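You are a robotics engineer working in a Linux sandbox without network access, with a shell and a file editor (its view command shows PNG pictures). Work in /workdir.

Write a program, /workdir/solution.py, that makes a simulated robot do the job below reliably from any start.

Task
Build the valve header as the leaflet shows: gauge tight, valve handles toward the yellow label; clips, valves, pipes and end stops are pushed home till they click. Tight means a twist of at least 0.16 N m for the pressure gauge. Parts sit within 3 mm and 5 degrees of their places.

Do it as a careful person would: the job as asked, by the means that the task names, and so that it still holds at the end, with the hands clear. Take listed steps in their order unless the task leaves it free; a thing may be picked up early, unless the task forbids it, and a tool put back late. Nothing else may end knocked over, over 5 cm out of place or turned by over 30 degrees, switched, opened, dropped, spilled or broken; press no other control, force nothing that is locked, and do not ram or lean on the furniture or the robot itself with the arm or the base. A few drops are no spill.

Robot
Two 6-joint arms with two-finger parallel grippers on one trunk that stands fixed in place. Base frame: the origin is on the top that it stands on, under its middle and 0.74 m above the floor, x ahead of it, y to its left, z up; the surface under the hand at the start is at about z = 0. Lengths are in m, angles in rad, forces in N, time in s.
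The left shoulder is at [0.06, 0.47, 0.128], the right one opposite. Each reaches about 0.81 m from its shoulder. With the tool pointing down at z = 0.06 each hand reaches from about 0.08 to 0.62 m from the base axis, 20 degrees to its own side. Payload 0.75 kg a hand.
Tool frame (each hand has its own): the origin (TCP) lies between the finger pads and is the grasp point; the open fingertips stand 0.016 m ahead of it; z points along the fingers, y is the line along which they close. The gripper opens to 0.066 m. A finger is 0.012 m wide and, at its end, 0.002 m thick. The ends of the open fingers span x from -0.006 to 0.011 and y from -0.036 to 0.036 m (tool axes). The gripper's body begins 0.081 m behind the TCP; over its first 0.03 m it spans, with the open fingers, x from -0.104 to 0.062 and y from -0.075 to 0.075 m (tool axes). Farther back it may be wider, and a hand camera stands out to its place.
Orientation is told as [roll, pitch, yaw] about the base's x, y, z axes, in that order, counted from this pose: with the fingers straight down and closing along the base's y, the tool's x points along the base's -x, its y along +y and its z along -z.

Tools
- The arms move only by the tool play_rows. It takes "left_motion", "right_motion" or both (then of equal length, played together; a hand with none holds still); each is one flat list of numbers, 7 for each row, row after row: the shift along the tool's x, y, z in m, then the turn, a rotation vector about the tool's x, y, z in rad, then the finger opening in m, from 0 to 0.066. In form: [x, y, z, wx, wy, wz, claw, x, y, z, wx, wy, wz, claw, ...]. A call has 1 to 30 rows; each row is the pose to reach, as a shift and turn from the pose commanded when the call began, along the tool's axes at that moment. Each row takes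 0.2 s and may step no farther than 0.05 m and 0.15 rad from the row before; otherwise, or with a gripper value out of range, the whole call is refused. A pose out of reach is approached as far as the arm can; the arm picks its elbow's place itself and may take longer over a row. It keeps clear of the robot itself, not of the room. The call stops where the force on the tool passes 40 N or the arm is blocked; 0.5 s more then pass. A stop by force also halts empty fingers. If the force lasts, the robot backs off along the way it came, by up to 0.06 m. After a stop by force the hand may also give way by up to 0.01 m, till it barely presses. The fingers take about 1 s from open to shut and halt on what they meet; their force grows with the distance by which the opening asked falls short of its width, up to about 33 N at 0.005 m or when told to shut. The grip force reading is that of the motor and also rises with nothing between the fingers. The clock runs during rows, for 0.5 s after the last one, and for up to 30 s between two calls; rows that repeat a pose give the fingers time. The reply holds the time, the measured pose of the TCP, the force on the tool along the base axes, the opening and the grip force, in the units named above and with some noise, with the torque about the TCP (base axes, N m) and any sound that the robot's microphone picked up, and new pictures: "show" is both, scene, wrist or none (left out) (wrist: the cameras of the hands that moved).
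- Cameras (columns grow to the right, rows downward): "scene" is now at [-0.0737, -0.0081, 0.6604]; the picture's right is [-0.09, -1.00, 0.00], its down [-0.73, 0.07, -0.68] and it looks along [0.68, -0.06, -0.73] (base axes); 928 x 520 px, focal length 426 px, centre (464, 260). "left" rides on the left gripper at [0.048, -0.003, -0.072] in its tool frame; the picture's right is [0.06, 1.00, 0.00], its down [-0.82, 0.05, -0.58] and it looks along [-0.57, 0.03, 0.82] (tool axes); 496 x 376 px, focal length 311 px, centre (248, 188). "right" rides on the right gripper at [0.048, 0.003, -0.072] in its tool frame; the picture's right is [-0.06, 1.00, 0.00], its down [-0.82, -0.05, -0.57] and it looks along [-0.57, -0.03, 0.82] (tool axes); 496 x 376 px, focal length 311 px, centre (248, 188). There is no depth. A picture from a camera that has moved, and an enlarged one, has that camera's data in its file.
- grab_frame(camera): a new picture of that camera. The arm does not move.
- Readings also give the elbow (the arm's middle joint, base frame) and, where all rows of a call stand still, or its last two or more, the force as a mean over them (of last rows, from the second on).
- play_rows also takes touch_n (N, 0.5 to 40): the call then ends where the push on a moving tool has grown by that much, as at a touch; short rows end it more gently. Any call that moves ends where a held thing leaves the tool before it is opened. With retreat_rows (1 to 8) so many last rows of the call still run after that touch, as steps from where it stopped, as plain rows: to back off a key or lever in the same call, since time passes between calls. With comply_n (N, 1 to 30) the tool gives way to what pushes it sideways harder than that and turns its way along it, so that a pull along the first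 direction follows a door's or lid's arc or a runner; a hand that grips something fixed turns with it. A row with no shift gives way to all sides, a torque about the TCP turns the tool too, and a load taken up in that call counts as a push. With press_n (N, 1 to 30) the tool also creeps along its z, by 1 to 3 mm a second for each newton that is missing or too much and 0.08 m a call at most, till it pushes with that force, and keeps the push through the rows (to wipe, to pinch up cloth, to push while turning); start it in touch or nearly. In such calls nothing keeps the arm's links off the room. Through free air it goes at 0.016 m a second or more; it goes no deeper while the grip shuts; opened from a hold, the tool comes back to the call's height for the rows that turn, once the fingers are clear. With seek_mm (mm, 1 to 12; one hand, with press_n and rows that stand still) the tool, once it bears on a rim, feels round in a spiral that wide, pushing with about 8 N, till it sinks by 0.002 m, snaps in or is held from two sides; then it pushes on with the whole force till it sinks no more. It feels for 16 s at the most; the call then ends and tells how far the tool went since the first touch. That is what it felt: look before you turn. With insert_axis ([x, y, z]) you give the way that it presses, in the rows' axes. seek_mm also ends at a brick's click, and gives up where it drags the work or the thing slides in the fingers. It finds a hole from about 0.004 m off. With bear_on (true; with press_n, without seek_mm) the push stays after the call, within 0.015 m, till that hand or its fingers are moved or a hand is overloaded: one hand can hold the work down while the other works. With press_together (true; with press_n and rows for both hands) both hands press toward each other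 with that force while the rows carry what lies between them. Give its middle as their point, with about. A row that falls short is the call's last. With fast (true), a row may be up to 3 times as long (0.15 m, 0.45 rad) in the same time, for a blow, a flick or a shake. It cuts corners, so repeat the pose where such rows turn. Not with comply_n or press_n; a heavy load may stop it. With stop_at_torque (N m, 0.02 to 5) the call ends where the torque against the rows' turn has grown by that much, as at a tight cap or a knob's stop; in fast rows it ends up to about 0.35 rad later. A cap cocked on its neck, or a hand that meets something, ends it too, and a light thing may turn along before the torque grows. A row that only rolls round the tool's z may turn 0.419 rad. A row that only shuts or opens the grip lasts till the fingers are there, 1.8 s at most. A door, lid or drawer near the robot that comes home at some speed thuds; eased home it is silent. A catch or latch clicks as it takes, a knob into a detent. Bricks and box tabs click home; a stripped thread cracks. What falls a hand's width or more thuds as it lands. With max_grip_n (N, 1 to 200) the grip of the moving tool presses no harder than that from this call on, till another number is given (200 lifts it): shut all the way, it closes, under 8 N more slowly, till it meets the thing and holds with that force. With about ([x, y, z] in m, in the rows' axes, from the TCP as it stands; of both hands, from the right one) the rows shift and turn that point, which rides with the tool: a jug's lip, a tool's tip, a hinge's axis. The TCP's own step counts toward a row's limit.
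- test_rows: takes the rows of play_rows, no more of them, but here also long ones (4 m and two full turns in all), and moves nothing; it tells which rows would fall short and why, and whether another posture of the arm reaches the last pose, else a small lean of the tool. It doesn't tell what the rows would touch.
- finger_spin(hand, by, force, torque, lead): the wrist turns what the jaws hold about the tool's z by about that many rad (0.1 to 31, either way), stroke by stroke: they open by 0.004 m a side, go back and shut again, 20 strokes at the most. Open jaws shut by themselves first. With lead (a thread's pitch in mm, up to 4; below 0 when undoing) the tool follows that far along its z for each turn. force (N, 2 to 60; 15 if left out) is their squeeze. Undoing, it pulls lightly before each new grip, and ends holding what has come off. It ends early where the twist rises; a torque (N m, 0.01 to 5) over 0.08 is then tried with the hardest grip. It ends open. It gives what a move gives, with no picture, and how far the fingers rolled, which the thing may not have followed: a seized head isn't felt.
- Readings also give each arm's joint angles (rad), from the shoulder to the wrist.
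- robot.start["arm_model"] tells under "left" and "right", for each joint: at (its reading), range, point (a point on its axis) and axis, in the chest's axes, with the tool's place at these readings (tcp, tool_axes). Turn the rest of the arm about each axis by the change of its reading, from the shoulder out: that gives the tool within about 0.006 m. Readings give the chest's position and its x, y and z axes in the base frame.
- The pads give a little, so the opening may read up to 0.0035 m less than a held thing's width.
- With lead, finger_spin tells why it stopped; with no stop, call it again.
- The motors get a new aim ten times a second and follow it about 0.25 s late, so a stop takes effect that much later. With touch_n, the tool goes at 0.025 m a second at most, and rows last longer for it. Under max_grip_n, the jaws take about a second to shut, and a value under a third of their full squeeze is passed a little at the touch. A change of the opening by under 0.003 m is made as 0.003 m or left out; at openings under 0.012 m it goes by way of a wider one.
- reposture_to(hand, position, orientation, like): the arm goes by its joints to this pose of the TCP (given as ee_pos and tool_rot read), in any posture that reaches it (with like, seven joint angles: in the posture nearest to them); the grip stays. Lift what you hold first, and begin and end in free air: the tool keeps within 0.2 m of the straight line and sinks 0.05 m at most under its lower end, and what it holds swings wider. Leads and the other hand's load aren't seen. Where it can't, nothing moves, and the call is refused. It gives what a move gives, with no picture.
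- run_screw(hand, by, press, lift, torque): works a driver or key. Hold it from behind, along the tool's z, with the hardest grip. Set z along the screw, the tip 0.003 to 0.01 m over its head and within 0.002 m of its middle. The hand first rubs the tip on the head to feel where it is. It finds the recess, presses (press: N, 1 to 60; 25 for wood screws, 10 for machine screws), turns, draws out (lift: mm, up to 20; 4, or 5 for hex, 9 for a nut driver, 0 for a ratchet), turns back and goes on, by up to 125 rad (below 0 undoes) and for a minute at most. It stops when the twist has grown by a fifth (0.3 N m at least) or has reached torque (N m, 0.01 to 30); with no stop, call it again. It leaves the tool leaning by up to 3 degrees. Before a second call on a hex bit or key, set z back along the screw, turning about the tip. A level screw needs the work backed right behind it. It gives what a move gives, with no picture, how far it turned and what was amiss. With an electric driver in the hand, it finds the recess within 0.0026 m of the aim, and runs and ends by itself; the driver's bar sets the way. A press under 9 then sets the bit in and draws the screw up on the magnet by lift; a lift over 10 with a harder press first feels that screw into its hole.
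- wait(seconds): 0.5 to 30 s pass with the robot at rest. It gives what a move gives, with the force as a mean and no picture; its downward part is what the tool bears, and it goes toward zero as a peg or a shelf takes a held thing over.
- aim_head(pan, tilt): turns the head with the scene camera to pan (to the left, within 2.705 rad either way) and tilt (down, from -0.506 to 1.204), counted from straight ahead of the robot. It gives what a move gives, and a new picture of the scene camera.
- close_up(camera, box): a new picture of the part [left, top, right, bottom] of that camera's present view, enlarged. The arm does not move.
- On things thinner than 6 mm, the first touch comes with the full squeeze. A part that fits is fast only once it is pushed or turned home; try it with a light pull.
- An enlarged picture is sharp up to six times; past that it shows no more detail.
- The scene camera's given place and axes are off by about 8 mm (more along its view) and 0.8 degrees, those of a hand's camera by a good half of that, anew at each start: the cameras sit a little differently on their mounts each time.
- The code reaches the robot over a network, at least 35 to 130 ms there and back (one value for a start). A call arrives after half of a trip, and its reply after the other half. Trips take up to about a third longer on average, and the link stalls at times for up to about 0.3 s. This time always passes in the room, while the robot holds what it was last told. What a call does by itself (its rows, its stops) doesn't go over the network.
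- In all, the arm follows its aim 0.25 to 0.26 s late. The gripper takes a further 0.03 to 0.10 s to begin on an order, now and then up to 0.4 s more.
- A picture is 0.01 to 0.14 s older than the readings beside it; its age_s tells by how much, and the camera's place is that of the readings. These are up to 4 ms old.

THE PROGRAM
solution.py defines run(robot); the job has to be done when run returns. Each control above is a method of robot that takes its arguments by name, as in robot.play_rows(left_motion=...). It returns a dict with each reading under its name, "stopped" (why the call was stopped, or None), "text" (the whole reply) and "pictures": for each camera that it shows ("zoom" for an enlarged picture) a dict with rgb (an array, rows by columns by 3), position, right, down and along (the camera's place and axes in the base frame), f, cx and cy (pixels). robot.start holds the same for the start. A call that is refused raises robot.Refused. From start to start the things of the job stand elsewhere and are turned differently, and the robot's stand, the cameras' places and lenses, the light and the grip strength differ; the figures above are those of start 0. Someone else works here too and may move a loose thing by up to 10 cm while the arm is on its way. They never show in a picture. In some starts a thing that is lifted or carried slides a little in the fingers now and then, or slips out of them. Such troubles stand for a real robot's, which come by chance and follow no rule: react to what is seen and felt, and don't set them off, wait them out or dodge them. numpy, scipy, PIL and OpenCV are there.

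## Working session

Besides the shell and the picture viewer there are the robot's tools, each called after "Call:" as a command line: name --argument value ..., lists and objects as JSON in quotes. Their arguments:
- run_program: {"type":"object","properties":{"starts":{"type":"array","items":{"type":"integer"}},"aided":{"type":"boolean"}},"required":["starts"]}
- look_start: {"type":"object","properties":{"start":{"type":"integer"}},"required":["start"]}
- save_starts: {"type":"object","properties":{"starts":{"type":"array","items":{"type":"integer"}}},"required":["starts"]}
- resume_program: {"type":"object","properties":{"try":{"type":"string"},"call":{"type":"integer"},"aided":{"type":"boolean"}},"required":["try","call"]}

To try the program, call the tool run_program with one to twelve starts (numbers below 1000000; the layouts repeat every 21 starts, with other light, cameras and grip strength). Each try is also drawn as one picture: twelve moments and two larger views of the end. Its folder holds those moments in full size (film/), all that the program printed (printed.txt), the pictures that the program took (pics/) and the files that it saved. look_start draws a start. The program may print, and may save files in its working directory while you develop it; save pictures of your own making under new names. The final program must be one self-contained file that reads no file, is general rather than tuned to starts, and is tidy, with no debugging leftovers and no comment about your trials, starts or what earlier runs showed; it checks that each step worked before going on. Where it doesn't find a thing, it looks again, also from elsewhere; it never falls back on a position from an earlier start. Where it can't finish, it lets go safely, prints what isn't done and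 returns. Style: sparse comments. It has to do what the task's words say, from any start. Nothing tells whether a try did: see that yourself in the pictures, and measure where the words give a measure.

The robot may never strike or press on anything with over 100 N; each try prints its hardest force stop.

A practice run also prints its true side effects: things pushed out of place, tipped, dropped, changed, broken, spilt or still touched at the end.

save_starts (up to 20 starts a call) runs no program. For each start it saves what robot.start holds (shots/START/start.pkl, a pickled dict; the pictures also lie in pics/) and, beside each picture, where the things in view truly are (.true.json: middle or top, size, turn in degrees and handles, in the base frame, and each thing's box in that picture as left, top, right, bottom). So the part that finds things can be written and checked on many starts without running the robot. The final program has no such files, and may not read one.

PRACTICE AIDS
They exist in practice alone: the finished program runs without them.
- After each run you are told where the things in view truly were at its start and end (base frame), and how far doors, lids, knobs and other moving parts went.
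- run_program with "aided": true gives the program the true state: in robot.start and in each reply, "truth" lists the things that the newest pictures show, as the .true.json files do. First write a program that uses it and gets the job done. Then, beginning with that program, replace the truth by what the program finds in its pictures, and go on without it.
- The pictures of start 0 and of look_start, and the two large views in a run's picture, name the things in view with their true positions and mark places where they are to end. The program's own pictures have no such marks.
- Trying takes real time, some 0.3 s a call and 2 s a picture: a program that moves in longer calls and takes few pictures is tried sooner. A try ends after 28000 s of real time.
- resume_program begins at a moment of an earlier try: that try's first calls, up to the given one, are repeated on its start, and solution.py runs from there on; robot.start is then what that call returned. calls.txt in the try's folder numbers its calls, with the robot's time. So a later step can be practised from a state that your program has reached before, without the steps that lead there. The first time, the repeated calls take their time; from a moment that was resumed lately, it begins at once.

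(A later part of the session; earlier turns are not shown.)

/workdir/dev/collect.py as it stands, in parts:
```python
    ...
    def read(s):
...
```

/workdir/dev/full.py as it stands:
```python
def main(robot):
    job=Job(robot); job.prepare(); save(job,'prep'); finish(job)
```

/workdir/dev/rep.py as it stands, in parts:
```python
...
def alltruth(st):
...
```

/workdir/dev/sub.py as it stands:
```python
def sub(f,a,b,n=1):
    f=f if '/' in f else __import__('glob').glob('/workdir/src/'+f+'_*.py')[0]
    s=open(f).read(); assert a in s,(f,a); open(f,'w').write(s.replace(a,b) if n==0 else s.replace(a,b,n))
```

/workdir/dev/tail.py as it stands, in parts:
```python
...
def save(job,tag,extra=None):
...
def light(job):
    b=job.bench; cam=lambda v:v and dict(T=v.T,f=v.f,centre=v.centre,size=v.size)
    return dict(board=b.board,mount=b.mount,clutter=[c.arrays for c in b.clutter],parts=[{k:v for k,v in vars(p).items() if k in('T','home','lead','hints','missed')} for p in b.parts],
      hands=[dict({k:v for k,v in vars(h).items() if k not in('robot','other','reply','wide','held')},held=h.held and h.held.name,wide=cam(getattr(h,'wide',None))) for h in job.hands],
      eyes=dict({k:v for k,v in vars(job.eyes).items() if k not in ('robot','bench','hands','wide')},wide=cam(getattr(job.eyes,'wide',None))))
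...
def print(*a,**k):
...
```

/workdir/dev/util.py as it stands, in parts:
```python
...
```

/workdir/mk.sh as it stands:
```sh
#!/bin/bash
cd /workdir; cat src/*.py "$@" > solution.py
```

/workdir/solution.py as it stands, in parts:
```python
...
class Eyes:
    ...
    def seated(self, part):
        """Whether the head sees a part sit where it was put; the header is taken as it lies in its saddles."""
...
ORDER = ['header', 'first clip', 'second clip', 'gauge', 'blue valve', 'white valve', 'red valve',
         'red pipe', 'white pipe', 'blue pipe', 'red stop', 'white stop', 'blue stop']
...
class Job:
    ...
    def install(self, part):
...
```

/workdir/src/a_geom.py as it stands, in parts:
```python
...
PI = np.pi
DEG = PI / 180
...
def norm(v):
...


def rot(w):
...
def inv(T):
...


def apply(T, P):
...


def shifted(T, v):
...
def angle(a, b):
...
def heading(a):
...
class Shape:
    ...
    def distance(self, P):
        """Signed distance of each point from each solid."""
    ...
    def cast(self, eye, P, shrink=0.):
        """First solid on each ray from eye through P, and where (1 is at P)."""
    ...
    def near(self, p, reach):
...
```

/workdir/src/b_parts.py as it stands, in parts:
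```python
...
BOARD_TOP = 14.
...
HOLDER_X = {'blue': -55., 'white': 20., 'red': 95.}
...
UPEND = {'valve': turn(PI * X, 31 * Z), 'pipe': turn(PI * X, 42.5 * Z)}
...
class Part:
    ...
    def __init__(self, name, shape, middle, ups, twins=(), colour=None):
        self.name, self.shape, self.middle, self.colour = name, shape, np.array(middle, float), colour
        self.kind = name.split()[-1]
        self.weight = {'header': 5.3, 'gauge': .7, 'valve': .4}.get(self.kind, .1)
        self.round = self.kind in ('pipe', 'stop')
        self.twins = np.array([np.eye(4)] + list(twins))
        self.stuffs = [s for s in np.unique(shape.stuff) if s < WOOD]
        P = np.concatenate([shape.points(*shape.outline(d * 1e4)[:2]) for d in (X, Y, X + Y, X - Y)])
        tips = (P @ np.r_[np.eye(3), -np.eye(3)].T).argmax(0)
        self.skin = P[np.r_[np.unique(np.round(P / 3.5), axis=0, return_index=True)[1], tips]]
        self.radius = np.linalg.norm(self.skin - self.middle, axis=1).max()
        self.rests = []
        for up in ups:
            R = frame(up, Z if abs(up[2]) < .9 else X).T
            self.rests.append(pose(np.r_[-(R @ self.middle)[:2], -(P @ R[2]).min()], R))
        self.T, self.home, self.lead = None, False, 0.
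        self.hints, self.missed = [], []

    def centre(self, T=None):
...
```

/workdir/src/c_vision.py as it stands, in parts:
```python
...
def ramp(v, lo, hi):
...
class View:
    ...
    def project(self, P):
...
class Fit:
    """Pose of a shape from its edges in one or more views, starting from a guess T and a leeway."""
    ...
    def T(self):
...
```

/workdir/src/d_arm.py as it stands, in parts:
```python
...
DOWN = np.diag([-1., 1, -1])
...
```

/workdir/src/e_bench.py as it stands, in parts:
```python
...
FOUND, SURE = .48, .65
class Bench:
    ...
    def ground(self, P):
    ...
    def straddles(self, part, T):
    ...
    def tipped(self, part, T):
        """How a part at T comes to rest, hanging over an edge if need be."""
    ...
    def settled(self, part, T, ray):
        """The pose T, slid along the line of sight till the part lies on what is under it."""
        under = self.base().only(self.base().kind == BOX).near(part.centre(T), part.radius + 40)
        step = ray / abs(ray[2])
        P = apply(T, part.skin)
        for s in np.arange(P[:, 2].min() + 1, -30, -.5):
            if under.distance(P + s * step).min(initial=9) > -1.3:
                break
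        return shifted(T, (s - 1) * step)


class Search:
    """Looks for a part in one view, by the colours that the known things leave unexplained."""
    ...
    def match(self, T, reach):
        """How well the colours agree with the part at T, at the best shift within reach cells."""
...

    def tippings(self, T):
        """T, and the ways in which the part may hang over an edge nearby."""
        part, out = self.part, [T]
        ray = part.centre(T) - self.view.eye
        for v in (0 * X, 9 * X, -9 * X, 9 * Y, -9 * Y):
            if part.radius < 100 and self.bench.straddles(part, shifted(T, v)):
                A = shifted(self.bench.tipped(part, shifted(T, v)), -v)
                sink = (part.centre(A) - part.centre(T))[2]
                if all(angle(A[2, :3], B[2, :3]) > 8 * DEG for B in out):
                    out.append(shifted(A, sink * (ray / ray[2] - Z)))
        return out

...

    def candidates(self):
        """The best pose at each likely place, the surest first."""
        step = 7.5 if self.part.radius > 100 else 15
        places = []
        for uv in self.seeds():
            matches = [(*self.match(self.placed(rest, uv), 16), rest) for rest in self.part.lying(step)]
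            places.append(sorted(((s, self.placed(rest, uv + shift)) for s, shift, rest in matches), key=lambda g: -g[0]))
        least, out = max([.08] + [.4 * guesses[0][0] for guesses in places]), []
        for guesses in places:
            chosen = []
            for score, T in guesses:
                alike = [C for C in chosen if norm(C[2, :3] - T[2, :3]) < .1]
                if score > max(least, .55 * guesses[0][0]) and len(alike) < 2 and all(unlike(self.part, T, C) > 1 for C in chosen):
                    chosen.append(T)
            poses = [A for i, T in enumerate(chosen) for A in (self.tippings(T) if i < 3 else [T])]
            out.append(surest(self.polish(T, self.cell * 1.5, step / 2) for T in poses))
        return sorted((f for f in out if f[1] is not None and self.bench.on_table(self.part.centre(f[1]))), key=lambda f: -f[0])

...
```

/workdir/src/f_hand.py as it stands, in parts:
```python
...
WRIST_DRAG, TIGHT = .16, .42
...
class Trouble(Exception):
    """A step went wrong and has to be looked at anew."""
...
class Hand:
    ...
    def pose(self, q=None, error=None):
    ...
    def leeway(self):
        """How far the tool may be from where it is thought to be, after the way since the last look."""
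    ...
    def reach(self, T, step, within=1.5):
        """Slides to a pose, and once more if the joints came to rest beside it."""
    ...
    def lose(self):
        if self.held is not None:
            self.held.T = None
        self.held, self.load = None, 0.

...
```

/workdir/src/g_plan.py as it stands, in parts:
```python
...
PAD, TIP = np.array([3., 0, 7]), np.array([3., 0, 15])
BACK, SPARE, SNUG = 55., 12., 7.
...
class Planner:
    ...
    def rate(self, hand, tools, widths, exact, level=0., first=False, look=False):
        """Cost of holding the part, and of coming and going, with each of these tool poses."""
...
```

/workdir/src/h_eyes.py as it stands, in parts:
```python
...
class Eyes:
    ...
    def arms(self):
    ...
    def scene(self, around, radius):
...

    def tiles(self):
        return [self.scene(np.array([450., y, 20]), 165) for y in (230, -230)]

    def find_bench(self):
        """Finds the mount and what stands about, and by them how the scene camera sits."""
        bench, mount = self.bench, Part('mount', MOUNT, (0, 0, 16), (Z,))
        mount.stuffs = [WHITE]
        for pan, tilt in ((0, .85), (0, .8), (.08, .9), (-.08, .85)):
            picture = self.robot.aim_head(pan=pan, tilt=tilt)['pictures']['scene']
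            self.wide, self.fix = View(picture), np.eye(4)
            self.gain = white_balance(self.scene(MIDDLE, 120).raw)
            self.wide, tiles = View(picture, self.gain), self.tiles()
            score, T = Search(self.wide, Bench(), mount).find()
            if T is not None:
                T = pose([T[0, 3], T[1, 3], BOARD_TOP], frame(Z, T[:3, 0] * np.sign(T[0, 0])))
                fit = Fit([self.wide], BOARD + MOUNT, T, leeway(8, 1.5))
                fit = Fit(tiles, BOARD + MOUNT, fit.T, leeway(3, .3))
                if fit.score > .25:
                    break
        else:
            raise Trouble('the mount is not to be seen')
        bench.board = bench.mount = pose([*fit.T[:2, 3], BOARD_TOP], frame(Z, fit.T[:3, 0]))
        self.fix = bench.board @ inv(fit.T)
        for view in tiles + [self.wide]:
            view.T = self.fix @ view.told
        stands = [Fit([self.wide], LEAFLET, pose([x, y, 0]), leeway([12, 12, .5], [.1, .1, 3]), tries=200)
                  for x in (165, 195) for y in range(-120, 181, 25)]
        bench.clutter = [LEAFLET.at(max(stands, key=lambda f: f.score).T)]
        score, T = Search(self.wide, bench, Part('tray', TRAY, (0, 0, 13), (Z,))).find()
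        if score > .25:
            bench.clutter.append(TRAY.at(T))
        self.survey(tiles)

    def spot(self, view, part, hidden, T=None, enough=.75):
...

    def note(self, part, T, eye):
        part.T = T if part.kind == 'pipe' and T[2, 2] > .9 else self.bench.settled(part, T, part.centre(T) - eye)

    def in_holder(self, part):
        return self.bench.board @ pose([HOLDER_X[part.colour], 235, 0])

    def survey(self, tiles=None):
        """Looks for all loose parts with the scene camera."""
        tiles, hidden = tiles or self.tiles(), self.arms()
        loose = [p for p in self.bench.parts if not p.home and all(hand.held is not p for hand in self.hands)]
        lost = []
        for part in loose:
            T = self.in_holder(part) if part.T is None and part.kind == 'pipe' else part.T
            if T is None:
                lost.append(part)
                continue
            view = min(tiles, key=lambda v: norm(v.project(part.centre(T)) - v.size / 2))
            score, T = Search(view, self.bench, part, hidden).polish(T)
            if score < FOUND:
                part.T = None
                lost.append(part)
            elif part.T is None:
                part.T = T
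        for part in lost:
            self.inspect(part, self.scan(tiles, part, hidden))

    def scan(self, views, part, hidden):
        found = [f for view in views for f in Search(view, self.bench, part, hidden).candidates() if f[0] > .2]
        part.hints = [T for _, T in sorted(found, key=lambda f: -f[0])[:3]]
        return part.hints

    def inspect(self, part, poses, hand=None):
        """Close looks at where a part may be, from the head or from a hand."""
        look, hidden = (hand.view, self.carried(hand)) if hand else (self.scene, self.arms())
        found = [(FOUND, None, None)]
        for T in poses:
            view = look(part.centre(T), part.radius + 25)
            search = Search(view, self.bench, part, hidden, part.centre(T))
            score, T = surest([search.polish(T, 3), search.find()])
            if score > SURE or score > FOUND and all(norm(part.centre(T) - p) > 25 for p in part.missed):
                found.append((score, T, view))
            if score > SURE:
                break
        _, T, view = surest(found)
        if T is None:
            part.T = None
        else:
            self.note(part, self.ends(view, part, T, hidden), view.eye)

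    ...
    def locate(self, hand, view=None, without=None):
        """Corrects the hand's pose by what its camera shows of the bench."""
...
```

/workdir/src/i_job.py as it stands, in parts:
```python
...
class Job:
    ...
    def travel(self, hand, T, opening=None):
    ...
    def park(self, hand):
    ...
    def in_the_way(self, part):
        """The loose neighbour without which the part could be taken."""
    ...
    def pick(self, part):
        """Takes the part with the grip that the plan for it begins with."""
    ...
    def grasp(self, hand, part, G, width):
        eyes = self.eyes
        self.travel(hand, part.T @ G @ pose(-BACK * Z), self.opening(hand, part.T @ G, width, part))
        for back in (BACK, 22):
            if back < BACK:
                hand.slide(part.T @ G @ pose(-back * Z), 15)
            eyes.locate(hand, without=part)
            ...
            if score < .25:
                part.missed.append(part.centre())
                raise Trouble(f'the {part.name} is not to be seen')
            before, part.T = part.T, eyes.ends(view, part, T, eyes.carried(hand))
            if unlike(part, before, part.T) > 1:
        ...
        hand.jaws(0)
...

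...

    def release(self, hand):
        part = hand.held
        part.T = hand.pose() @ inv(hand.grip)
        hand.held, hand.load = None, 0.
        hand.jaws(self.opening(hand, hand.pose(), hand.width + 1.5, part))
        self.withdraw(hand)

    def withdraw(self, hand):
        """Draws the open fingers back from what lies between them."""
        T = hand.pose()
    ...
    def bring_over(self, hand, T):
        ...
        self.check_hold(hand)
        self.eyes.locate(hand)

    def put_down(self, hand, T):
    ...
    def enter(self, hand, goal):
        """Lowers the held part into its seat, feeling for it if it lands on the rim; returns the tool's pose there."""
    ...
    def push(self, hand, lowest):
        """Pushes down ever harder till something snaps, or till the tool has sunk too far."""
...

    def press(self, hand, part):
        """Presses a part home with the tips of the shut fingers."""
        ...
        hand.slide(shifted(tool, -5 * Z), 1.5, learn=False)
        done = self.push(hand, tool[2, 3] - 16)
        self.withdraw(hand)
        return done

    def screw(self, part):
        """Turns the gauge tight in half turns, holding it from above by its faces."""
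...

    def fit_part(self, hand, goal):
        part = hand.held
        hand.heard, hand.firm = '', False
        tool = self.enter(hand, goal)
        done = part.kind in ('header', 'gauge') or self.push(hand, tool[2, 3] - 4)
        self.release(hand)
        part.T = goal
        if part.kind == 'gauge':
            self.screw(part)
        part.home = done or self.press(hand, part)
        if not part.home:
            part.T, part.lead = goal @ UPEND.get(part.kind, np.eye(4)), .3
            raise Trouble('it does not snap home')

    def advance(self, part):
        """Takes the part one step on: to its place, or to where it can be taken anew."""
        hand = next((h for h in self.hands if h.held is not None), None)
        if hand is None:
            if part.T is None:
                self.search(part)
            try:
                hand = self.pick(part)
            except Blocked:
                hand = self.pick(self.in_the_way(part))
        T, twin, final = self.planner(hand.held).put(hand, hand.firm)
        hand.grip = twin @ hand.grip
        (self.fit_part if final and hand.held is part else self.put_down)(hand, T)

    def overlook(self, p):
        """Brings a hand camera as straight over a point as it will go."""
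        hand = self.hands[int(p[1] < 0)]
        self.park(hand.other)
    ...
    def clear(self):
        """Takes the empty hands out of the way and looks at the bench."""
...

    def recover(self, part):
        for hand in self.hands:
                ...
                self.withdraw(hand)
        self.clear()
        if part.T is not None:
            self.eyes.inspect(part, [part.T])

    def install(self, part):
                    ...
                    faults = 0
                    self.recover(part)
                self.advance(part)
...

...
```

Call:
run_program --starts '[44,45,46,47,48,50,51,52]' --aided true

```text
start 44: the program ran to its end; ended at 57 s after 30 calls; force stops 0; side effects: none; picture: runs/038_start44/film.png
truly, at the start (base frame, m): brass header middle [0.575, 0.041, 0.039], turned 90.0 degrees; saddle clip middle [0.496, -0.232, 0.024], turned 131.0 degrees; saddle clip middle [0.64, 0.295, 0.016], turned 89.0 degrees; pressure gauge middle [0.354, 0.359, 0.025], turned 148.0 degrees; red push-fit valve middle [0.527, -0.185, 0.045], turned 90.0 degrees; white push-fit valve middle [0.472, -0.169, 0.024], turned 178.0 degrees; blue push-fit valve middle [0.386, -0.212, 0.024], turned -52.0 degrees; red pipe length middle [0.52, 0.285, 0.057], turned 90.0 degrees; white pipe length middle [0.445, 0.285, 0.057], turned 90.0 degrees; blue pipe length middle [0.37, 0.285, 0.057], turned 90.0 degrees; red end stop middle [0.672, -0.035, 0.011], turned -67.0 degrees; white end stop middle [0.479, 0.416, 0.011], turned -64.0 degrees; blue end stop middle [0.391, -0.297, 0.025], turned 128.0 degrees; leaflet middle [0.186, 0.146, 0.133], turned 88.0 degrees; header mount middle [0.425, 0.05, 0.042], turned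 90.0 degrees; valve header board middle [0.485, 0.05, 0.016], turned 90.0 degrees
truly, at the end (base frame, m): brass header middle [0.575, 0.041, 0.039], turned 90.0 degrees; saddle clip middle [0.496, -0.232, 0.024], turned 131.0 degrees; saddle clip middle [0.64, 0.295, 0.016], turned 89.0 degrees; pressure gauge middle [0.354, 0.359, 0.025], turned 148.0 degrees; red push-fit valve middle [0.527, -0.185, 0.045], turned 90.0 degrees; white push-fit valve middle [0.472, -0.169, 0.024], turned 178.0 degrees; blue push-fit valve middle [0.386, -0.212, 0.024], turned -52.0 degrees; red pipe length middle [0.52, 0.285, 0.057], turned 90.0 degrees; white pipe length middle [0.445, 0.285, 0.057], turned 90.0 degrees; blue pipe length middle [0.37, 0.285, 0.057], turned 90.0 degrees; red end stop middle [0.672, -0.035, 0.011], turned -67.0 degrees; white end stop middle [0.479, 0.416, 0.011], turned -64.0 degrees; blue end stop middle [0.391, -0.297, 0.025], turned 128.0 degrees; scrap tray middle [0.3, 0.495, 0.013], turned 90.0 degrees
 "solution.py", line 2282, in main
    job=Job(robot); job.prepare(); save(job,'prep'); finish(job)
                                                     ^^^^^^
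NameError: name 'finish' is not defined

start 45: the program ran to its end; ended at 58 s after 30 calls; force stops 0; side effects: none; picture: runs/038_start45/film.png
truly, at the start (base frame, m): brass header middle [0.602, -0.031, 0.039], turned -97.0 degrees; saddle clip middle [0.505, -0.343, 0.024], turned 177.0 degrees; saddle clip middle [0.552, 0.254, 0.024], turned 165.0 degrees; pressure gauge middle [0.58, 0.166, 0.025], turned -101.0 degrees; red push-fit valve middle [0.462, -0.308, 0.024], turned -64.0 degrees; white push-fit valve middle [0.594, -0.325, 0.024], turned 47.0 degrees; blue push-fit valve middle [0.306, -0.13, 0.019], turned 148.0 degrees; red pipe length middle [0.52, 0.185, 0.057], turned 90.0 degrees; white pipe length middle [0.445, 0.185, 0.057], turned 90.0 degrees; blue pipe length middle [0.37, 0.185, 0.057], turned 90.0 degrees; red end stop middle [0.395, -0.444, 0.011], turned 89.0 degrees; white end stop middle [0.528, 0.355, 0.011], turned -92.0 degrees; blue end stop middle [0.665, -0.264, 0.012], turned 93.0 degrees; leaflet middle [0.176, -0.058, 0.133], turned 87.0 degrees; header mount middle [0.425, -0.05, 0.042], turned 90.0 degrees; valve header board middle [0.485, -0.05, 0.016], turned 90.0 degrees
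truly, at the end (base frame, m): brass header middle [0.602, -0.031, 0.039], turned -97.0 degrees; saddle clip middle [0.505, -0.343, 0.024], turned 177.0 degrees; saddle clip middle [0.552, 0.254, 0.024], turned 165.0 degrees; pressure gauge middle [0.58, 0.166, 0.025], turned -101.0 degrees; red push-fit valve middle [0.462, -0.308, 0.024], turned -64.0 degrees; white push-fit valve middle [0.594, -0.325, 0.024], turned 47.0 degrees; blue push-fit valve middle [0.306, -0.13, 0.019], turned 148.0 degrees; red pipe length middle [0.52, 0.185, 0.057], turned 90.0 degrees; white pipe length middle [0.445, 0.185, 0.057], turned 90.0 degrees; blue pipe length middle [0.37, 0.185, 0.057], turned 90.0 degrees; red end stop middle [0.395, -0.444, 0.011], turned 89.0 degrees; white end stop middle [0.528, 0.355, 0.011], turned -92.0 degrees; blue end stop middle [0.665, -0.264, 0.012], turned 93.0 degrees; scrap tray middle [0.3, 0.395, 0.013], turned 90.0 degrees
 "solution.py", line 2282, in main
    job=Job(robot); job.prepare(); save(job,'prep'); finish(job)
                                                     ^^^^^^
NameError: name 'finish' is not defined

start 46: the program ran to its end; ended at 57 s after 31 calls; force stops 0; side effects: none; picture: runs/038_start46/film.png
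truly, at the start (base frame, m): brass header middle [0.575, 0.041, 0.039], turned 90.0 degrees; saddle clip middle [0.639, -0.181, 0.016], turned -70.0 degrees; saddle clip middle [0.563, 0.321, 0.024], turned -178.0 degrees; pressure gauge middle [0.519, 0.201, 0.025], turned -136.0 degrees; red push-fit valve middle [0.632, -0.005, 0.024], turned -43.0 degrees; white push-fit valve middle [0.499, -0.244, 0.024], turned -42.0 degrees; blue push-fit valve middle [0.328, 0.11, 0.023], turned -179.0 degrees; red pipe length middle [0.52, 0.285, 0.057], turned 90.0 degrees; white pipe length middle [0.445, 0.285, 0.057], turned 90.0 degrees; blue pipe length middle [0.37, 0.285, 0.057], turned 90.0 degrees; red end stop middle [0.642, -0.252, 0.025], turned -25.0 degrees; white end stop middle [0.41, 0.282, 0.025], turned 90.0 degrees; blue end stop middle [0.497, -0.322, 0.012], turned 179.0 degrees; leaflet middle [0.167, 0.143, 0.133], turned 93.0 degrees; header mount middle [0.425, 0.05, 0.042], turned 90.0 degrees; scrap tray middle [0.3, 0.495, 0.013], turned 90.0 degrees
truly, at the end (base frame, m): brass header middle [0.575, 0.041, 0.039], turned 90.0 degrees; saddle clip middle [0.639, -0.181, 0.016], turned -70.0 degrees; saddle clip middle [0.563, 0.321, 0.024], turned -178.0 degrees; pressure gauge middle [0.519, 0.201, 0.025], turned -136.0 degrees; red push-fit valve middle [0.632, -0.005, 0.024], turned -43.0 degrees; white push-fit valve middle [0.499, -0.244, 0.024], turned -42.0 degrees; blue push-fit valve middle [0.328, 0.11, 0.023], turned -179.0 degrees; red pipe length middle [0.52, 0.285, 0.057], turned 90.0 degrees; white pipe length middle [0.445, 0.285, 0.057], turned 90.0 degrees; blue pipe length middle [0.37, 0.285, 0.057], turned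 90.0 degrees; red end stop middle [0.642, -0.252, 0.025], turned -25.0 degrees; white end stop middle [0.41, 0.282, 0.025], turned 90.0 degrees; blue end stop middle [0.497, -0.322, 0.012], turned 179.0 degrees; scrap tray middle [0.3, 0.495, 0.013], turned 90.0 degrees
 "solution.py", line 2282, in main
    job=Job(robot); job.prepare(); save(job,'prep'); finish(job)
                                                     ^^^^^^
NameError: name 'finish' is not defined

start 47: the program ran to its end; ended at 58 s after 31 calls; force stops 0; side effects: none; picture: runs/038_start47/film.png
truly, at the start (base frame, m): brass header middle [0.575, 0.041, 0.039], turned 90.0 degrees; saddle clip middle [0.502, -0.154, 0.024], turned -70.0 degrees; saddle clip middle [0.595, 0.316, 0.024], turned 104.0 degrees; pressure gauge middle [0.628, 0.165, 0.025], turned -95.0 degrees; red push-fit valve middle [0.528, -0.098, 0.024], turned -52.0 degrees; white push-fit valve middle [0.522, -0.226, 0.024], turned -173.0 degrees; blue push-fit valve middle [0.332, -0.124, 0.023], turned -179.0 degrees; red pipe length middle [0.52, 0.285, 0.057], turned 90.0 degrees; white pipe length middle [0.445, 0.285, 0.057], turned 90.0 degrees; blue pipe length middle [0.37, 0.285, 0.057], turned 90.0 degrees; red end stop middle [0.39, -0.35, 0.011], turned 122.0 degrees; white end stop middle [0.491, 0.331, 0.025], turned 103.0 degrees; blue end stop middle [0.641, -0.268, 0.025], turned 21.0 degrees; leaflet middle [0.203, 0.12, 0.133], turned 90.0 degrees; header mount middle [0.425, 0.05, 0.042], turned 90.0 degrees; valve header board middle [0.485, 0.05, 0.016], turned 90.0 degrees
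truly, at the end (base frame, m): brass header middle [0.575, 0.041, 0.039], turned 90.0 degrees; saddle clip middle [0.502, -0.154, 0.024], turned -70.0 degrees; saddle clip middle [0.595, 0.316, 0.024], turned 104.0 degrees; pressure gauge middle [0.628, 0.165, 0.025], turned -95.0 degrees; red push-fit valve middle [0.528, -0.098, 0.024], turned -52.0 degrees; white push-fit valve middle [0.522, -0.226, 0.024], turned -173.0 degrees; blue push-fit valve middle [0.332, -0.124, 0.023], turned -179.0 degrees; red pipe length middle [0.52, 0.285, 0.057], turned 90.0 degrees; white pipe length middle [0.445, 0.285, 0.057], turned 90.0 degrees; blue pipe length middle [0.37, 0.285, 0.057], turned 90.0 degrees; red end stop middle [0.39, -0.35, 0.011], turned 122.0 degrees; white end stop middle [0.491, 0.331, 0.025], turned 103.0 degrees; blue end stop middle [0.641, -0.268, 0.025], turned 21.0 degrees; scrap tray middle [0.3, 0.495, 0.013], turned 90.0 degrees
 "solution.py", line 2282, in main
    job=Job(robot); job.prepare(); save(job,'prep'); finish(job)
                                                     ^^^^^^
NameError: name 'finish' is not defined

start 48: the program ran to its end; ended at 55 s after 30 calls; force stops 0; side effects: none; picture: runs/038_start48/film.png
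truly, at the start (base frame, m): brass header middle [0.612, -0.021, 0.039], turned -71.0 degrees; saddle clip middle [0.48, -0.338, 0.024], turned -6.0 degrees; saddle clip middle [0.369, 0.25, 0.024], turned -40.0 degrees; pressure gauge middle [0.579, 0.245, 0.025], turned -124.0 degrees; red push-fit valve middle [0.64, -0.354, 0.024], turned 6.0 degrees; white push-fit valve middle [0.436, -0.314, 0.024], turned 103.0 degrees; blue push-fit valve middle [0.309, -0.241, 0.02], turned 142.0 degrees; red pipe length middle [0.52, 0.185, 0.057], turned 90.0 degrees; white pipe length middle [0.445, 0.185, 0.057], turned 90.0 degrees; blue pipe length middle [0.37, 0.185, 0.057], turned 90.0 degrees; white end stop middle [0.53, 0.337, 0.011], turned 172.0 degrees; blue end stop middle [0.357, -0.426, 0.011], turned 57.0 degrees; leaflet middle [0.166, -0.066, 0.133], turned 91.0 degrees; header mount middle [0.425, -0.05, 0.042], turned 90.0 degrees; valve header board middle [0.485, -0.05, 0.016], turned 90.0 degrees; scrap tray middle [0.3, 0.395, 0.013], turned 90.0 degrees
truly, at the end (base frame, m): brass header middle [0.612, -0.021, 0.039], turned -71.0 degrees; saddle clip middle [0.48, -0.338, 0.024], turned -6.0 degrees; saddle clip middle [0.369, 0.25, 0.024], turned -40.0 degrees; pressure gauge middle [0.579, 0.245, 0.025], turned -124.0 degrees; red push-fit valve middle [0.64, -0.354, 0.024], turned 6.0 degrees; white push-fit valve middle [0.436, -0.314, 0.024], turned 103.0 degrees; blue push-fit valve middle [0.309, -0.241, 0.02], turned 142.0 degrees; red pipe length middle [0.52, 0.185, 0.057], turned 90.0 degrees; white pipe length middle [0.445, 0.185, 0.057], turned 90.0 degrees; blue pipe length middle [0.37, 0.185, 0.057], turned 90.0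 degrees; red end stop middle [0.561, -0.38, 0.025], turned 157.0 degrees; white end stop middle [0.53, 0.337, 0.011], turned 172.0 degrees; blue end stop middle [0.357, -0.426, 0.011], turned 57.0 degrees; scrap tray middle [0.3, 0.395, 0.013], turned 90.0 degrees
 "solution.py", line 2282, in main
    job=Job(robot); job.prepare(); save(job,'prep'); finish(job)
                                                     ^^^^^^
NameError: name 'finish' is not defined

start 50: the program ran to its end; ended at 58 s after 31 calls; force stops 0; side effects: none; picture: runs/038_start50/film.png
truly, at the start (base frame, m): brass header middle [0.575, 0.041, 0.039], turned 90.0 degrees; saddle clip middle [0.594, -0.251, 0.024], turned 176.0 degrees; saddle clip middle [0.567, 0.255, 0.024], turned -136.0 degrees; pressure gauge middle [0.629, 0.338, 0.025], turned -42.0 degrees; red push-fit valve middle [0.465, -0.234, 0.024], turned -92.0 degrees; white push-fit valve middle [0.625, -0.164, 0.024], turned -180.0 degrees; blue push-fit valve middle [0.332, -0.026, 0.024], turned 78.0 degrees; red pipe length middle [0.52, 0.285, 0.057], turned 90.0 degrees; white pipe length middle [0.445, 0.285, 0.057], turned 90.0 degrees; blue pipe length middle [0.37, 0.285, 0.057], turned 90.0 degrees; red end stop middle [0.521, -0.336, 0.011], turned -3.0 degrees; white end stop middle [0.391, 0.392, 0.025], turned -123.0 degrees; blue end stop middle [0.609, -0.312, 0.011], turned -119.0 degrees; leaflet middle [0.172, 0.031, 0.133], turned 90.0 degrees; header mount middle [0.425, 0.05, 0.042], turned 90.0 degrees; valve header board middle [0.485, 0.05, 0.016], turned 90.0 degrees
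truly, at the end (base frame, m): brass header middle [0.575, 0.041, 0.039], turned 90.0 degrees; saddle clip middle [0.594, -0.251, 0.024], turned 176.0 degrees; saddle clip middle [0.567, 0.255, 0.024], turned -136.0 degrees; pressure gauge middle [0.629, 0.338, 0.025], turned -42.0 degrees; red push-fit valve middle [0.465, -0.234, 0.024], turned -92.0 degrees; white push-fit valve middle [0.625, -0.164, 0.024], turned -180.0 degrees; blue push-fit valve middle [0.332, -0.026, 0.024], turned 78.0 degrees; red pipe length middle [0.52, 0.285, 0.057], turned 90.0 degrees; white pipe length middle [0.445, 0.285, 0.057], turned 90.0 degrees; blue pipe length middle [0.37, 0.285, 0.057], turned 90.0 degrees; red end stop middle [0.521, -0.336, 0.011], turned -3.0 degrees; white end stop middle [0.391, 0.392, 0.025], turned -123.0 degrees; blue end stop middle [0.609, -0.312, 0.011], turned -119.0 degrees; scrap tray middle [0.3, 0.495, 0.013], turned 90.0 degrees
 "solution.py", line 2282, in main
    job=Job(robot); job.prepare(); save(job,'prep'); finish(job)
                                                     ^^^^^^
NameError: name 'finish' is not defined

start 51: the program ran to its end; ended at 57 s after 30 calls; force stops 0; side effects: none; picture: runs/038_start51/film.png
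truly, at the start (base frame, m): brass header middle [0.575, 0.041, 0.039], turned 90.0 degrees; saddle clip middle [0.629, -0.025, 0.024], turned 75.0 degrees; saddle clip middle [0.52, 0.179, 0.024], turned -150.0 degrees; pressure gauge middle [0.57, 0.3, 0.025], turned 107.0 degrees; red push-fit valve middle [0.621, -0.248, 0.024], turned -136.0 degrees; white push-fit valve middle [0.466, -0.235, 0.024], turned -63.0 degrees; blue push-fit valve middle [0.364, -0.211, 0.024], turned 75.0 degrees; red pipe length middle [0.52, 0.285, 0.057], turned 90.0 degrees; white pipe length middle [0.445, 0.285, 0.057], turned 90.0 degrees; blue pipe length middle [0.37, 0.285, 0.057], turned 90.0 degrees; red end stop middle [0.677, -0.085, 0.011], turned 165.0 degrees; white end stop middle [0.497, 0.422, 0.011], turned -18.0 degrees; blue end stop middle [0.487, -0.314, 0.011], turned -172.0 degrees; leaflet middle [0.175, 0.009, 0.133], turned 89.0 degrees; header mount middle [0.425, 0.05, 0.042], turned 90.0 degrees; valve header board middle [0.485, 0.05, 0.016], turned 90.0 degrees
truly, at the end (base frame, m): brass header middle [0.575, 0.041, 0.039], turned 90.0 degrees; saddle clip middle [0.629, -0.025, 0.024], turned 75.0 degrees; saddle clip middle [0.52, 0.179, 0.024], turned -150.0 degrees; pressure gauge middle [0.57, 0.3, 0.025], turned 107.0 degrees; red push-fit valve middle [0.621, -0.248, 0.024], turned -136.0 degrees; white push-fit valve middle [0.466, -0.235, 0.024], turned -63.0 degrees; blue push-fit valve middle [0.364, -0.211, 0.024], turned 75.0 degrees; red pipe length middle [0.52, 0.285, 0.057], turned 90.0 degrees; white pipe length middle [0.445, 0.285, 0.057], turned 90.0 degrees; blue pipe length middle [0.37, 0.285, 0.057], turned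 90.0 degrees; red end stop middle [0.677, -0.085, 0.011], turned 165.0 degrees; white end stop middle [0.497, 0.422, 0.011], turned -18.0 degrees; blue end stop middle [0.487, -0.314, 0.011], turned -172.0 degrees; scrap tray middle [0.3, 0.495, 0.013], turned 90.0 degrees
 "solution.py", line 2282, in main
    job=Job(robot); job.prepare(); save(job,'prep'); finish(job)
                                                     ^^^^^^
NameError: name 'finish' is not defined

start 52: the program ran to its end; ended at 55 s after 29 calls; force stops 0; side effects: none; picture: runs/038_start52/film.png
truly, at the start (base frame, m): brass header middle [0.629, -0.014, 0.039], turned -99.0 degrees; saddle clip middle [0.452, -0.242, 0.024], turned -57.0 degrees; saddle clip middle [0.599, 0.246, 0.024], turned 175.0 degrees; pressure gauge middle [0.585, 0.19, 0.025], turned -117.0 degrees; red push-fit valve middle [0.387, -0.255, 0.024], turned -75.0 degrees; white push-fit valve middle [0.561, -0.248, 0.024], turned 127.0 degrees; blue push-fit valve middle [0.331, -0.124, 0.024], turned 80.0 degrees; red pipe length middle [0.52, 0.285, 0.057], turned 90.0 degrees; white pipe length middle [0.445, 0.285, 0.057], turned 90.0 degrees; blue pipe length middle [0.37, 0.285, 0.057], turned 90.0 degrees; red end stop middle [0.445, -0.313, 0.011], turned -26.0 degrees; white end stop middle [0.53, 0.378, 0.025], turned -107.0 degrees; blue end stop middle [0.253, -0.349, 0.012], turned -41.0 degrees; leaflet middle [0.173, 0.05, 0.133], turned 93.0 degrees; header mount middle [0.425, 0.05, 0.042], turned 90.0 degrees; valve header board middle [0.485, 0.05, 0.016], turned 90.0 degrees
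truly, at the end (base frame, m): brass header middle [0.629, -0.014, 0.039], turned -99.0 degrees; saddle clip middle [0.452, -0.242, 0.024], turned -57.0 degrees; saddle clip middle [0.599, 0.246, 0.024], turned 175.0 degrees; pressure gauge middle [0.585, 0.19, 0.025], turned -117.0 degrees; red push-fit valve middle [0.387, -0.255, 0.024], turned -75.0 degrees; white push-fit valve middle [0.561, -0.248, 0.024], turned 127.0 degrees; blue push-fit valve middle [0.331, -0.124, 0.024], turned 80.0 degrees; red pipe length middle [0.52, 0.285, 0.057], turned 90.0 degrees; white pipe length middle [0.445, 0.285, 0.057], turned 90.0 degrees; blue pipe length middle [0.37, 0.285, 0.057], turned 90.0 degrees; red end stop middle [0.445, -0.313, 0.011], turned -26.0 degrees; white end stop middle [0.53, 0.378, 0.025], turned -107.0 degrees; blue end stop middle [0.253, -0.349, 0.012], turned -41.0 degrees; scrap tray middle [0.3, 0.495, 0.013], turned 90.0 degrees
 "solution.py", line 2282, in main
    job=Job(robot); job.prepare(); save(job,'prep'); finish(job)
                                                     ^^^^^^
NameError: name 'finish' is not defined
```

```bash
cd /workdir && cat >> dev/tail.py <<'E'
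def finish(job):
    for name in ORDER:
        part=job.bench[name]
        if not part.home:
            job.install(part); save(job,name)
E
cat > dev/names.py <<'E'
import ast,builtins,dis,types,re
src=open('/workdir/solution.py').read(); code=compile(src,'s','exec')
top={i.argval for i in dis.get_instructions(code) if i.opname in('STORE_NAME','STORE_GLOBAL')}|set(dir(builtins))
def walk(c):
    for i in dis.get_instructions(c):
        if i.opname=='LOAD_GLOBAL' and i.argval not in top: print('undefined',i.argval,c.co_name)
    for k in c.co_consts:
        if isinstance(k,types.CodeType): walk(k)
walk(code)
t=ast.parse(src); stored={n.attr for n in ast.walk(t) if isinstance(n,ast.Attribute) and isinstance(n.ctx,ast.Store)}|{n.name for n in ast.walk(t) if isinstance(n,ast.FunctionDef)}
for n in ast.walk(t):
    if isinstance(n,ast.Attribute) and isinstance(n.value,ast.Name) and n.value.id in('self','hand','part','eyes','bench','view','job','planner','fit') and n.attr not in stored: print('attr?',n.value.id,n.attr,n.lineno)
E
echo 'python3 dev/names.py' >> mk.sh
cat > /tmp/e.py <<'E'
exec(open('dev/sub.py').read())
f='src/h_eyes.py'
sub(f,"""    def tiles(self):
        return [self.scene(np.array([450., y, 20]), 165) for y in (230, -230)]
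""","""    def tiles(self, x=450., y=230.):
        return [self.scene(np.array([x, side * y, 20]), 165) for side in (1, -1)]
""")
sub(f,"""        for part in lost:
            self.inspect(part, self.scan(tiles, part, hidden))
""","""        for part in lost:
            self.inspect(part, self.scan(tiles, part, hidden))
        lost = [part for part in lost if part.T is None]
        corners = lost and self.tiles(290., 370.)
        for part in lost:
            hints = part.hints
            self.inspect(part, self.scan(corners, part, hidden))
            part.hints = hints + part.hints[:1]
""")
E
python3 /tmp/e.py; ./mk.sh dev/tail.py dev/full.py; python3 dev/fb.py 038_start45 038_start48 >/tmp/o1 & python3 dev/fb.py 038_start50 038_start52; wait; cat /tmp/o1
```

```text
038_start50 15s | hhe [0.8] | bva [0.78] | wva [0.74] | rva [0.76] d11 | gga [0.79] | fcl [0.69] d3 t0/1 | scl [0.55] d7 t0/0 | bst [0.79] d23 | wst [0.75] | rst [0.85]
038_start52 12s | hhe [0.81] | bva [0.85] | wva [0.68] | rva [0.77] | gga [0.65] | fcl [0.73] d4 t0/1 | scl [0.69] d0 t0/0 | bst [0.0, 0.62] | wst [0.72] | rst [0.9] d16
038_start45 13s | hhe [0.84] | bva [0.83] | wva [0.81] | rva [0.83] | gga [0.81] | fcl [0.7] d1 t0/0 | scl [0.67] d4 t0/1 | bst [0.65] | wst [0.78] | rst [0.97]
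038_start48 12s | hhe [0.86] | bva [0.67] | wva [0.74] | rva [0.83] | gga [0.69] | fcl [0.72] d3 t0/0 | scl [0.66] d1 t0/0 | bst [1.0] | wst [0.74] | rst [0.9]
```

```bash
cd /workdir && for s in 50 52; do grep -E "mount|red valve|stop \(" runs/038_start$s/log.txt | head -5 | cut -c1-110; done; python3 - <<'E'
exec(open('/workdir/dev/rep.py').read())
for s in (50,52):
    for t in alltruth(s):
        if 'stop' in t['name'] or 'red push' in t['name']: print(s,t['name'],t['centre'],t['tilt'])
E
```

```text
[10]   ends red valve 0.43 0.41 lead 0.01 [-10.    0.4   0.3]
[10]   inspect red valve 1 None (array([ 460.1, -236.6,   26.8]), array([-10. ,   0.4,   0.3]))
[17] mount [427.   38.5  14. ] clutter [array([191.4,  23.7, 135.8]), array([309.6, 485.3,   1.5])]
[17]   red valve (array([ 460.1, -236.6,   26.8]), array([-10. ,   0.4,   0.3]))
[17]   blue stop (array([ 590.3, -313.4,   24.6]), array([ 0.2, -0.5, 10. ]))
[10]   ends red valve 0.46 0.42 lead 0.04 [-9.7 -2.5  0.1]
[10]   inspect red valve 1 None (array([ 386.8, -248.1,   26.3]), array([-9.7, -2.5,  0.1]))
[15] mount [429.2  50.3  14. ] clutter [array([196.6,  51.3, 135.7]), array([307.9, 499.4,   1.5])]
[15]   red valve (array([ 386.8, -248.1,   26.3]), array([-9.7, -2.5,  0.1]))
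[15]   white stop (array([536.8, 379.5,  24.6]), array([-0. , -0.1, 10. ]))
50 red push-fit valve [0.465, -0.234, 0.024] 90
50 red end stop [0.521, -0.336, 0.011] 0
50 white end stop [0.391, 0.392, 0.025] 0
50 blue end stop [0.609, -0.312, 0.011] 0
52 red push-fit valve [0.387, -0.255, 0.024] 90
52 red end stop [0.445, -0.313, 0.011] 0
52 white end stop [0.53, 0.378, 0.025] 0
52 blue end stop [0.253, -0.349, 0.012] 90
```

```bash
cd /workdir && cat > /tmp/e.py <<'E'
exec(open('dev/sub.py').read())
f='src/b_parts.py'
sub(f,"""        self.T, self.home, self.lead = None, False, 0.
        self.hints, self.missed = [], []
""","""        self.T, self.last, self.hints, self.missed = None, None, [], []
        self.home, self.set_in, self.lead = False, 0, 0.

    def forget(self):
        self.last, self.T = self.last if self.T is None else self.T, None

    def foot(self, T):
        return apply(T, self.skin)[:, 2].min()
""")
f='src/e_bench.py'
sub(f,"""        for s in np.arange(P[:, 2].min() + 1, -30, -.5):
            if under.distance(P + s * step).min(initial=9) > -1.3:
""","""        for s in np.arange(P[:, 2].min() + 1, -30, -.5):
            if under.distance(P + s * step).min(initial=9) > (-3.5 if s > P[:, 2].min() else -1.3):
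""")
s=open(f).read()
i=s.index("    def tippings("); j=s.index("    def candidates(")
s=s[:i]+'''    def variants(self, T):
        """T, and how else a part near an edge may lie and look much the same."""
        part, out = self.part, [T]
        ray = part.centre(T) - self.view.eye
        for v in (0 * X, 9 * X, -9 * X, 9 * Y, -9 * Y):
            if part.radius < 100 and self.bench.straddles(part, shifted(T, v)):
                levels = [shifted(T, (z - part.foot(T)) * Z) for z in (0, BOARD_TOP)]
                for A in levels + [shifted(self.bench.tipped(part, shifted(T, v)), -v)]:
                    A = shifted(A, (part.centre(A) - part.centre(T))[2] * (ray / ray[2] - Z))
                    if all(angle(A[2, :3], B[2, :3]) > 8 * DEG or abs(part.foot(A) - part.foot(B)) > 10 for B in out):
                        out.append(A)
        return out

    def polish(self, T, shift=2., spin=7., tilt=1.5):
        """The part's pose near T, and how sure that is."""
        part = self.part
        tilt = max(tilt, 7 * (part.radius < 100 and self.bench.straddles(part, T)))
        S = leeway([shift, shift, .3], [tilt, tilt, spin])
        fit = Fit([self.view], part.shape, T, S, self.known, part.middle, tries=200)
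        return fit.score + .6 * self.match(fit.T, 0)[0] - .002 * fit.x @ fit.x - self.oddness(fit.T), fit.T

    def oddness(self, T):
        """How far a pose lies inside other things or hangs in the air."""
        part = self.part
        if self.known is None or part.kind == 'pipe':
            return 0
        inside = self.known.near(part.centre(T), part.radius).distance(apply(T, part.skin)).min(0, initial=0)
        return 1.5 * ramp(inside, -3, -6).mean() + .15 * (9 < part.foot(T) - self.bench.ground(part.centre(T)) < 19)

    def visible(self, T):
        P = apply(T, self.part.skin)
        return np.mean((self.known.cast(self.view.eye, P)[1] > .985) & self.view.inside(self.view.project(P)))

'''+s[j:]
s=s.replace("self.tippings(T) if i < 3","self.variants(T) if i < 3")
open(f,'w').write(s)
f='src/h_eyes.py'
s=open(f).read()
i=s.index("    def note(self"); j=s.index("    def inspect(")
s=s[:i]+'''    def note(self, part, T, eye):
        raised = part.foot(T) > 40 or part.kind == 'pipe' and abs(T[2, 2]) > .9
        part.T = T if raised else self.bench.settled(part, T, part.centre(T) - eye)

    def survey(self, tiles=None):
        """Looks for all loose parts with the scene camera."""
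        tiles, hidden = tiles or self.tiles(), self.arms()
        loose = [p for p in self.bench.parts if not p.home and all(hand.held is not p for hand in self.hands)]
        for part in loose:
            if part.T is not None and not part.set_in:
                view = min(tiles, key=lambda v: norm(v.project(part.centre()) - v.size / 2))
                search = Search(view, self.bench, part, hidden)
                if search.visible(part.T) > .5 and search.polish(part.T)[0] < FOUND:
                    part.forget()
        for part in loose:
            if part.T is None:
                part.hints = [part.last] * (part.last is not None) + self.scan(tiles, part, hidden)
                self.inspect(part, part.hints)
        lost = [part for part in loose if part.T is None]
        corners = lost and self.tiles(290., 370.)
        for part in lost:
            hints = self.scan(corners, part, hidden)
            self.inspect(part, hints)
            part.hints += hints[:1]

    def scan(self, views, part, hidden):
        found = [f for view in views for f in Search(view, self.bench, part, hidden).candidates() if f[0] > .2]
        return [T for _, T in sorted(found, key=lambda f: -f[0])[:3]]

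'''+s[j:]
s=s.replace("""        if T is None:
            part.T = None
        else:
            self.note(""","""        if T is not None:
            self.note(""")
s=s.replace("""        self.survey(tiles)
""","""        for colour, x in HOLDER_X.items():
            bench[colour + ' pipe'].T = bench.board @ pose([x, 235, 0])
        self.survey(tiles)
""")
open(f,'w').write(s)
sub('src/f_hand.py',"            self.held.T = None\n","            self.held.T = self.held.last = None\n")
f='src/i_job.py'
sub(f,"""                part.missed.append(part.centre())
""","""                part.missed.append(part.centre())
                part.forget()
""")
sub(f,"""        self.clear()
        if part.T is not None:
            self.eyes.inspect(part, [part.T])
""","""        self.clear()
""")
sub(f,"def recover(self, part):","def recover(self):")
sub(f,"self.recover(part)","self.recover()")
sub(f,"""    def release(self, hand):
        part = hand.held
        part.T = hand.pose() @ inv(hand.grip)
""","""    def release(self, hand, T=None):
        part = hand.held
        part.T = hand.pose() @ inv(hand.grip) if T is None else T
""")
s=open(f).read()
i=s.index("    def fit_part("); j=s.index("        T, twin, final = self.planner(hand.held)")
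s=s[:i]+'''    def fit_part(self, hand, goal):
        part = hand.held
        hand.heard, hand.firm = '', False
        tool = self.enter(hand, goal)
        part.home = part.kind == 'header' or part.kind != 'gauge' and self.push(hand, tool[2, 3] - 4)
        part.set_in = 0 if part.home else 4 if part.kind == 'gauge' else 2
        self.release(hand, goal)

    def fasten(self, part):
        """Works on a part that sits in its place but is not fast yet; in the end it is taken out again."""
        part.set_in -= 1
        part.home = self.screw(part) if part.kind == 'gauge' else self.press(part)
        if not part.home:
            if not part.set_in and part.kind == 'valve':
                part.T, part.lead = part.T @ UPEND['valve'], 0.
            raise Trouble('it is not fast')

    def advance(self, part):
        """Takes the part one step on: to its place, or to where it can be taken anew."""
        hand = next((h for h in self.hands if h.held is not None), None)
        if hand is None:
            if part.T is None:
                self.search(part)
            if part.set_in and part.foot(part.T) > 40:
                return self.fasten(part)
            part.set_in = 0
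            try:
                hand = self.pick(part)
            except Blocked:
                hand = self.pick(self.in_the_way(part))
'''+s[j:]
s=s.replace("""        self.withdraw(hand)
        if twist < TIGHT:
            raise Trouble('it does not come tight')
""","""        part.home = twist > TIGHT
        self.withdraw(hand)
        return part.home
""")
i=s.index("    def press(self"); j=s.index("        self.eyes.locate(hand)\n        hand.reach(shifted(tool, 5")
s=s[:i]+'''    def press(self, part):
        """Presses a part home with the tips of the shut fingers."""
        top = apply(part.T, part.skin)[:, 2].max()
        tip = np.r_[part.T[:2, 3], top]
        turns = [rot(lean * DEG * heading(a)) @ rot(yaw * Z) @ DOWN for lean in (0, 10, 20)
                 for a in np.arange(0, 2 * PI, PI / 4 if lean else 7) for yaw in np.arange(0, 2 * PI, PI / 6)]
        tools = np.array([pose(tip - R @ TIP, R) for R in turns])
        planner = self.planner(part)
        cost = np.array([planner.rate(h, tools, np.full(len(tools), -SNUG), True, look=True) for h in self.hands]) + 8 * (1 + tools[:, 2, 2])
        if not np.isfinite(cost.min()):
            return False
        h, i = np.unravel_index(cost.argmin(), cost.shape)
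        hand, tool = self.hands[h], tools[i]
        hand.heard = ''
        self.park(hand.other)
        self.travel(hand, shifted(tool, 22 * Z), 0)
'''+s[j:]
s=s.replace("""        done = self.push(hand, tool[2, 3] - 16)
        self.withdraw(hand)
        return done
""","""        part.home = self.push(hand, tool[2, 3] - 16)
        self.withdraw(hand)
        return part.home
""")
open(f,'w').write(s)
sub('dev/tail.py',"'hints','missed')","'hints','missed','last','set_in')")
E
python3 /tmp/e.py; ./mk.sh dev/tail.py dev/full.py; sed -n '/def install/,/could not be/p' src/i_job.py; python3 dev/fb.py 038_start45 038_start44 038_start46 038_start51 >/tmp/o1 & python3 dev/fb.py 038_start50 038_start52 038_start48; wait; cat /tmp/o1
```

```text
    def install(self, part):
        self.current, self.failed, faults = part, [], 0
        for _ in range(20):
            try:
                if faults:
                    faults = 0
                    self.recover()
                self.advance(part)
            except (Trouble, self.robot.Refused, np.linalg.LinAlgError) as why:
                print(f'{part.name}: {why}')
                faults += 1
            if part.home:
                self.clear()
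                return self.eyes.seated(part)
        raise Trouble(f'the {part.name} could not be fitted')
038_start50 17s | hhe [0.8] | bva [0.78] | wva [0.74] | rva [0.76] d11 | gga [0.83] | fcl [0.68] d3 t0/1 | scl [0.56] d7 t0/0 | bst [0.79] d22 | wst [0.75] | rst [0.85]
038_start52 14s | hhe [0.81] | bva [0.85] | wva [0.68] | rva [0.77] | gga [0.65] | fcl [0.72] d4 t0/1 | scl [0.69] d0 t0/0 | bst [0.0, 0.61] | wst [0.72] | rst [0.9]
038_start48 16s | hhe [0.86] | bva [0.67] | wva [0.74] | rva [0.83] | gga [0.69] | fcl [0.72] d3 t0/0 | scl [0.66] d1 t0/0 | bst [1.0] | wst [0.74] | rst [0.9]
038_start45 14s | hhe [0.84] | bva [0.83] | wva [0.81] | rva [0.83] | gga [0.81] | fcl [0.71] d1 t0/1 | scl [0.67] d4 t0/0 | bst [0.79] | wst [0.78] | rst [0.97]
038_start44 13s | hhe [0.85] | bva [0.85] | wva [0.81] | rva [0.9] | gga [0.81] | fcl [0.85] d2 t19/18 | scl [0.73] d2 t0/0 | bst [0.95] | wst [0.67] | rst [0.94]
038_start46 17s | hhe [0.8] | bva [0.82] | wva [0.66] | rva [0.9] | gga [0.74] | fcl [0.84] d3 t18/19 | scl [0.58] d2 t0/0 | bst [0.96] | wst [0.64] | rst [0.95] d19
038_start51 15s | hhe [0.86] | bva [0.85] | wva [0.75] | rva [0.82] | gga [0.71] | fcl [0.83] d5 t0/8 | scl [0.68] d1 t0/1 | bst [0.95] | wst [0.61] | rst [0.98]
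```

```bash
cd /workdir && cat > /tmp/e.py <<'E'
exec(open('dev/sub.py').read())
sub('src/i_job.py',"""                self.advance(part)
            except (Trouble, self.robot.Refused, np.linalg.LinAlgError) as why:
                print(f'{part.name}: {why}')
                faults += 1
            if part.home:
                self.clear()
                return self.eyes.seated(part)
""","""                if not part.home:
                    self.advance(part)
                if part.home:
                    self.clear()
                    return self.eyes.seated(part)
            except (Trouble, self.robot.Refused, np.linalg.LinAlgError) as why:
                print(f'{part.name}: {why}')
                faults += 1
""")
E
python3 /tmp/e.py; ./mk.sh dev/tail.py dev/full.py; grep -n "in_holder" solution.py; N=2 python3 dev/layout.py 3
```

```text
3 my-50 |he 19:[614]r16>(z235 to 537 -481)[487]r25(z210 to 425 -50)/23/1.3 |fc 1:l45/0/1.0 6s
```

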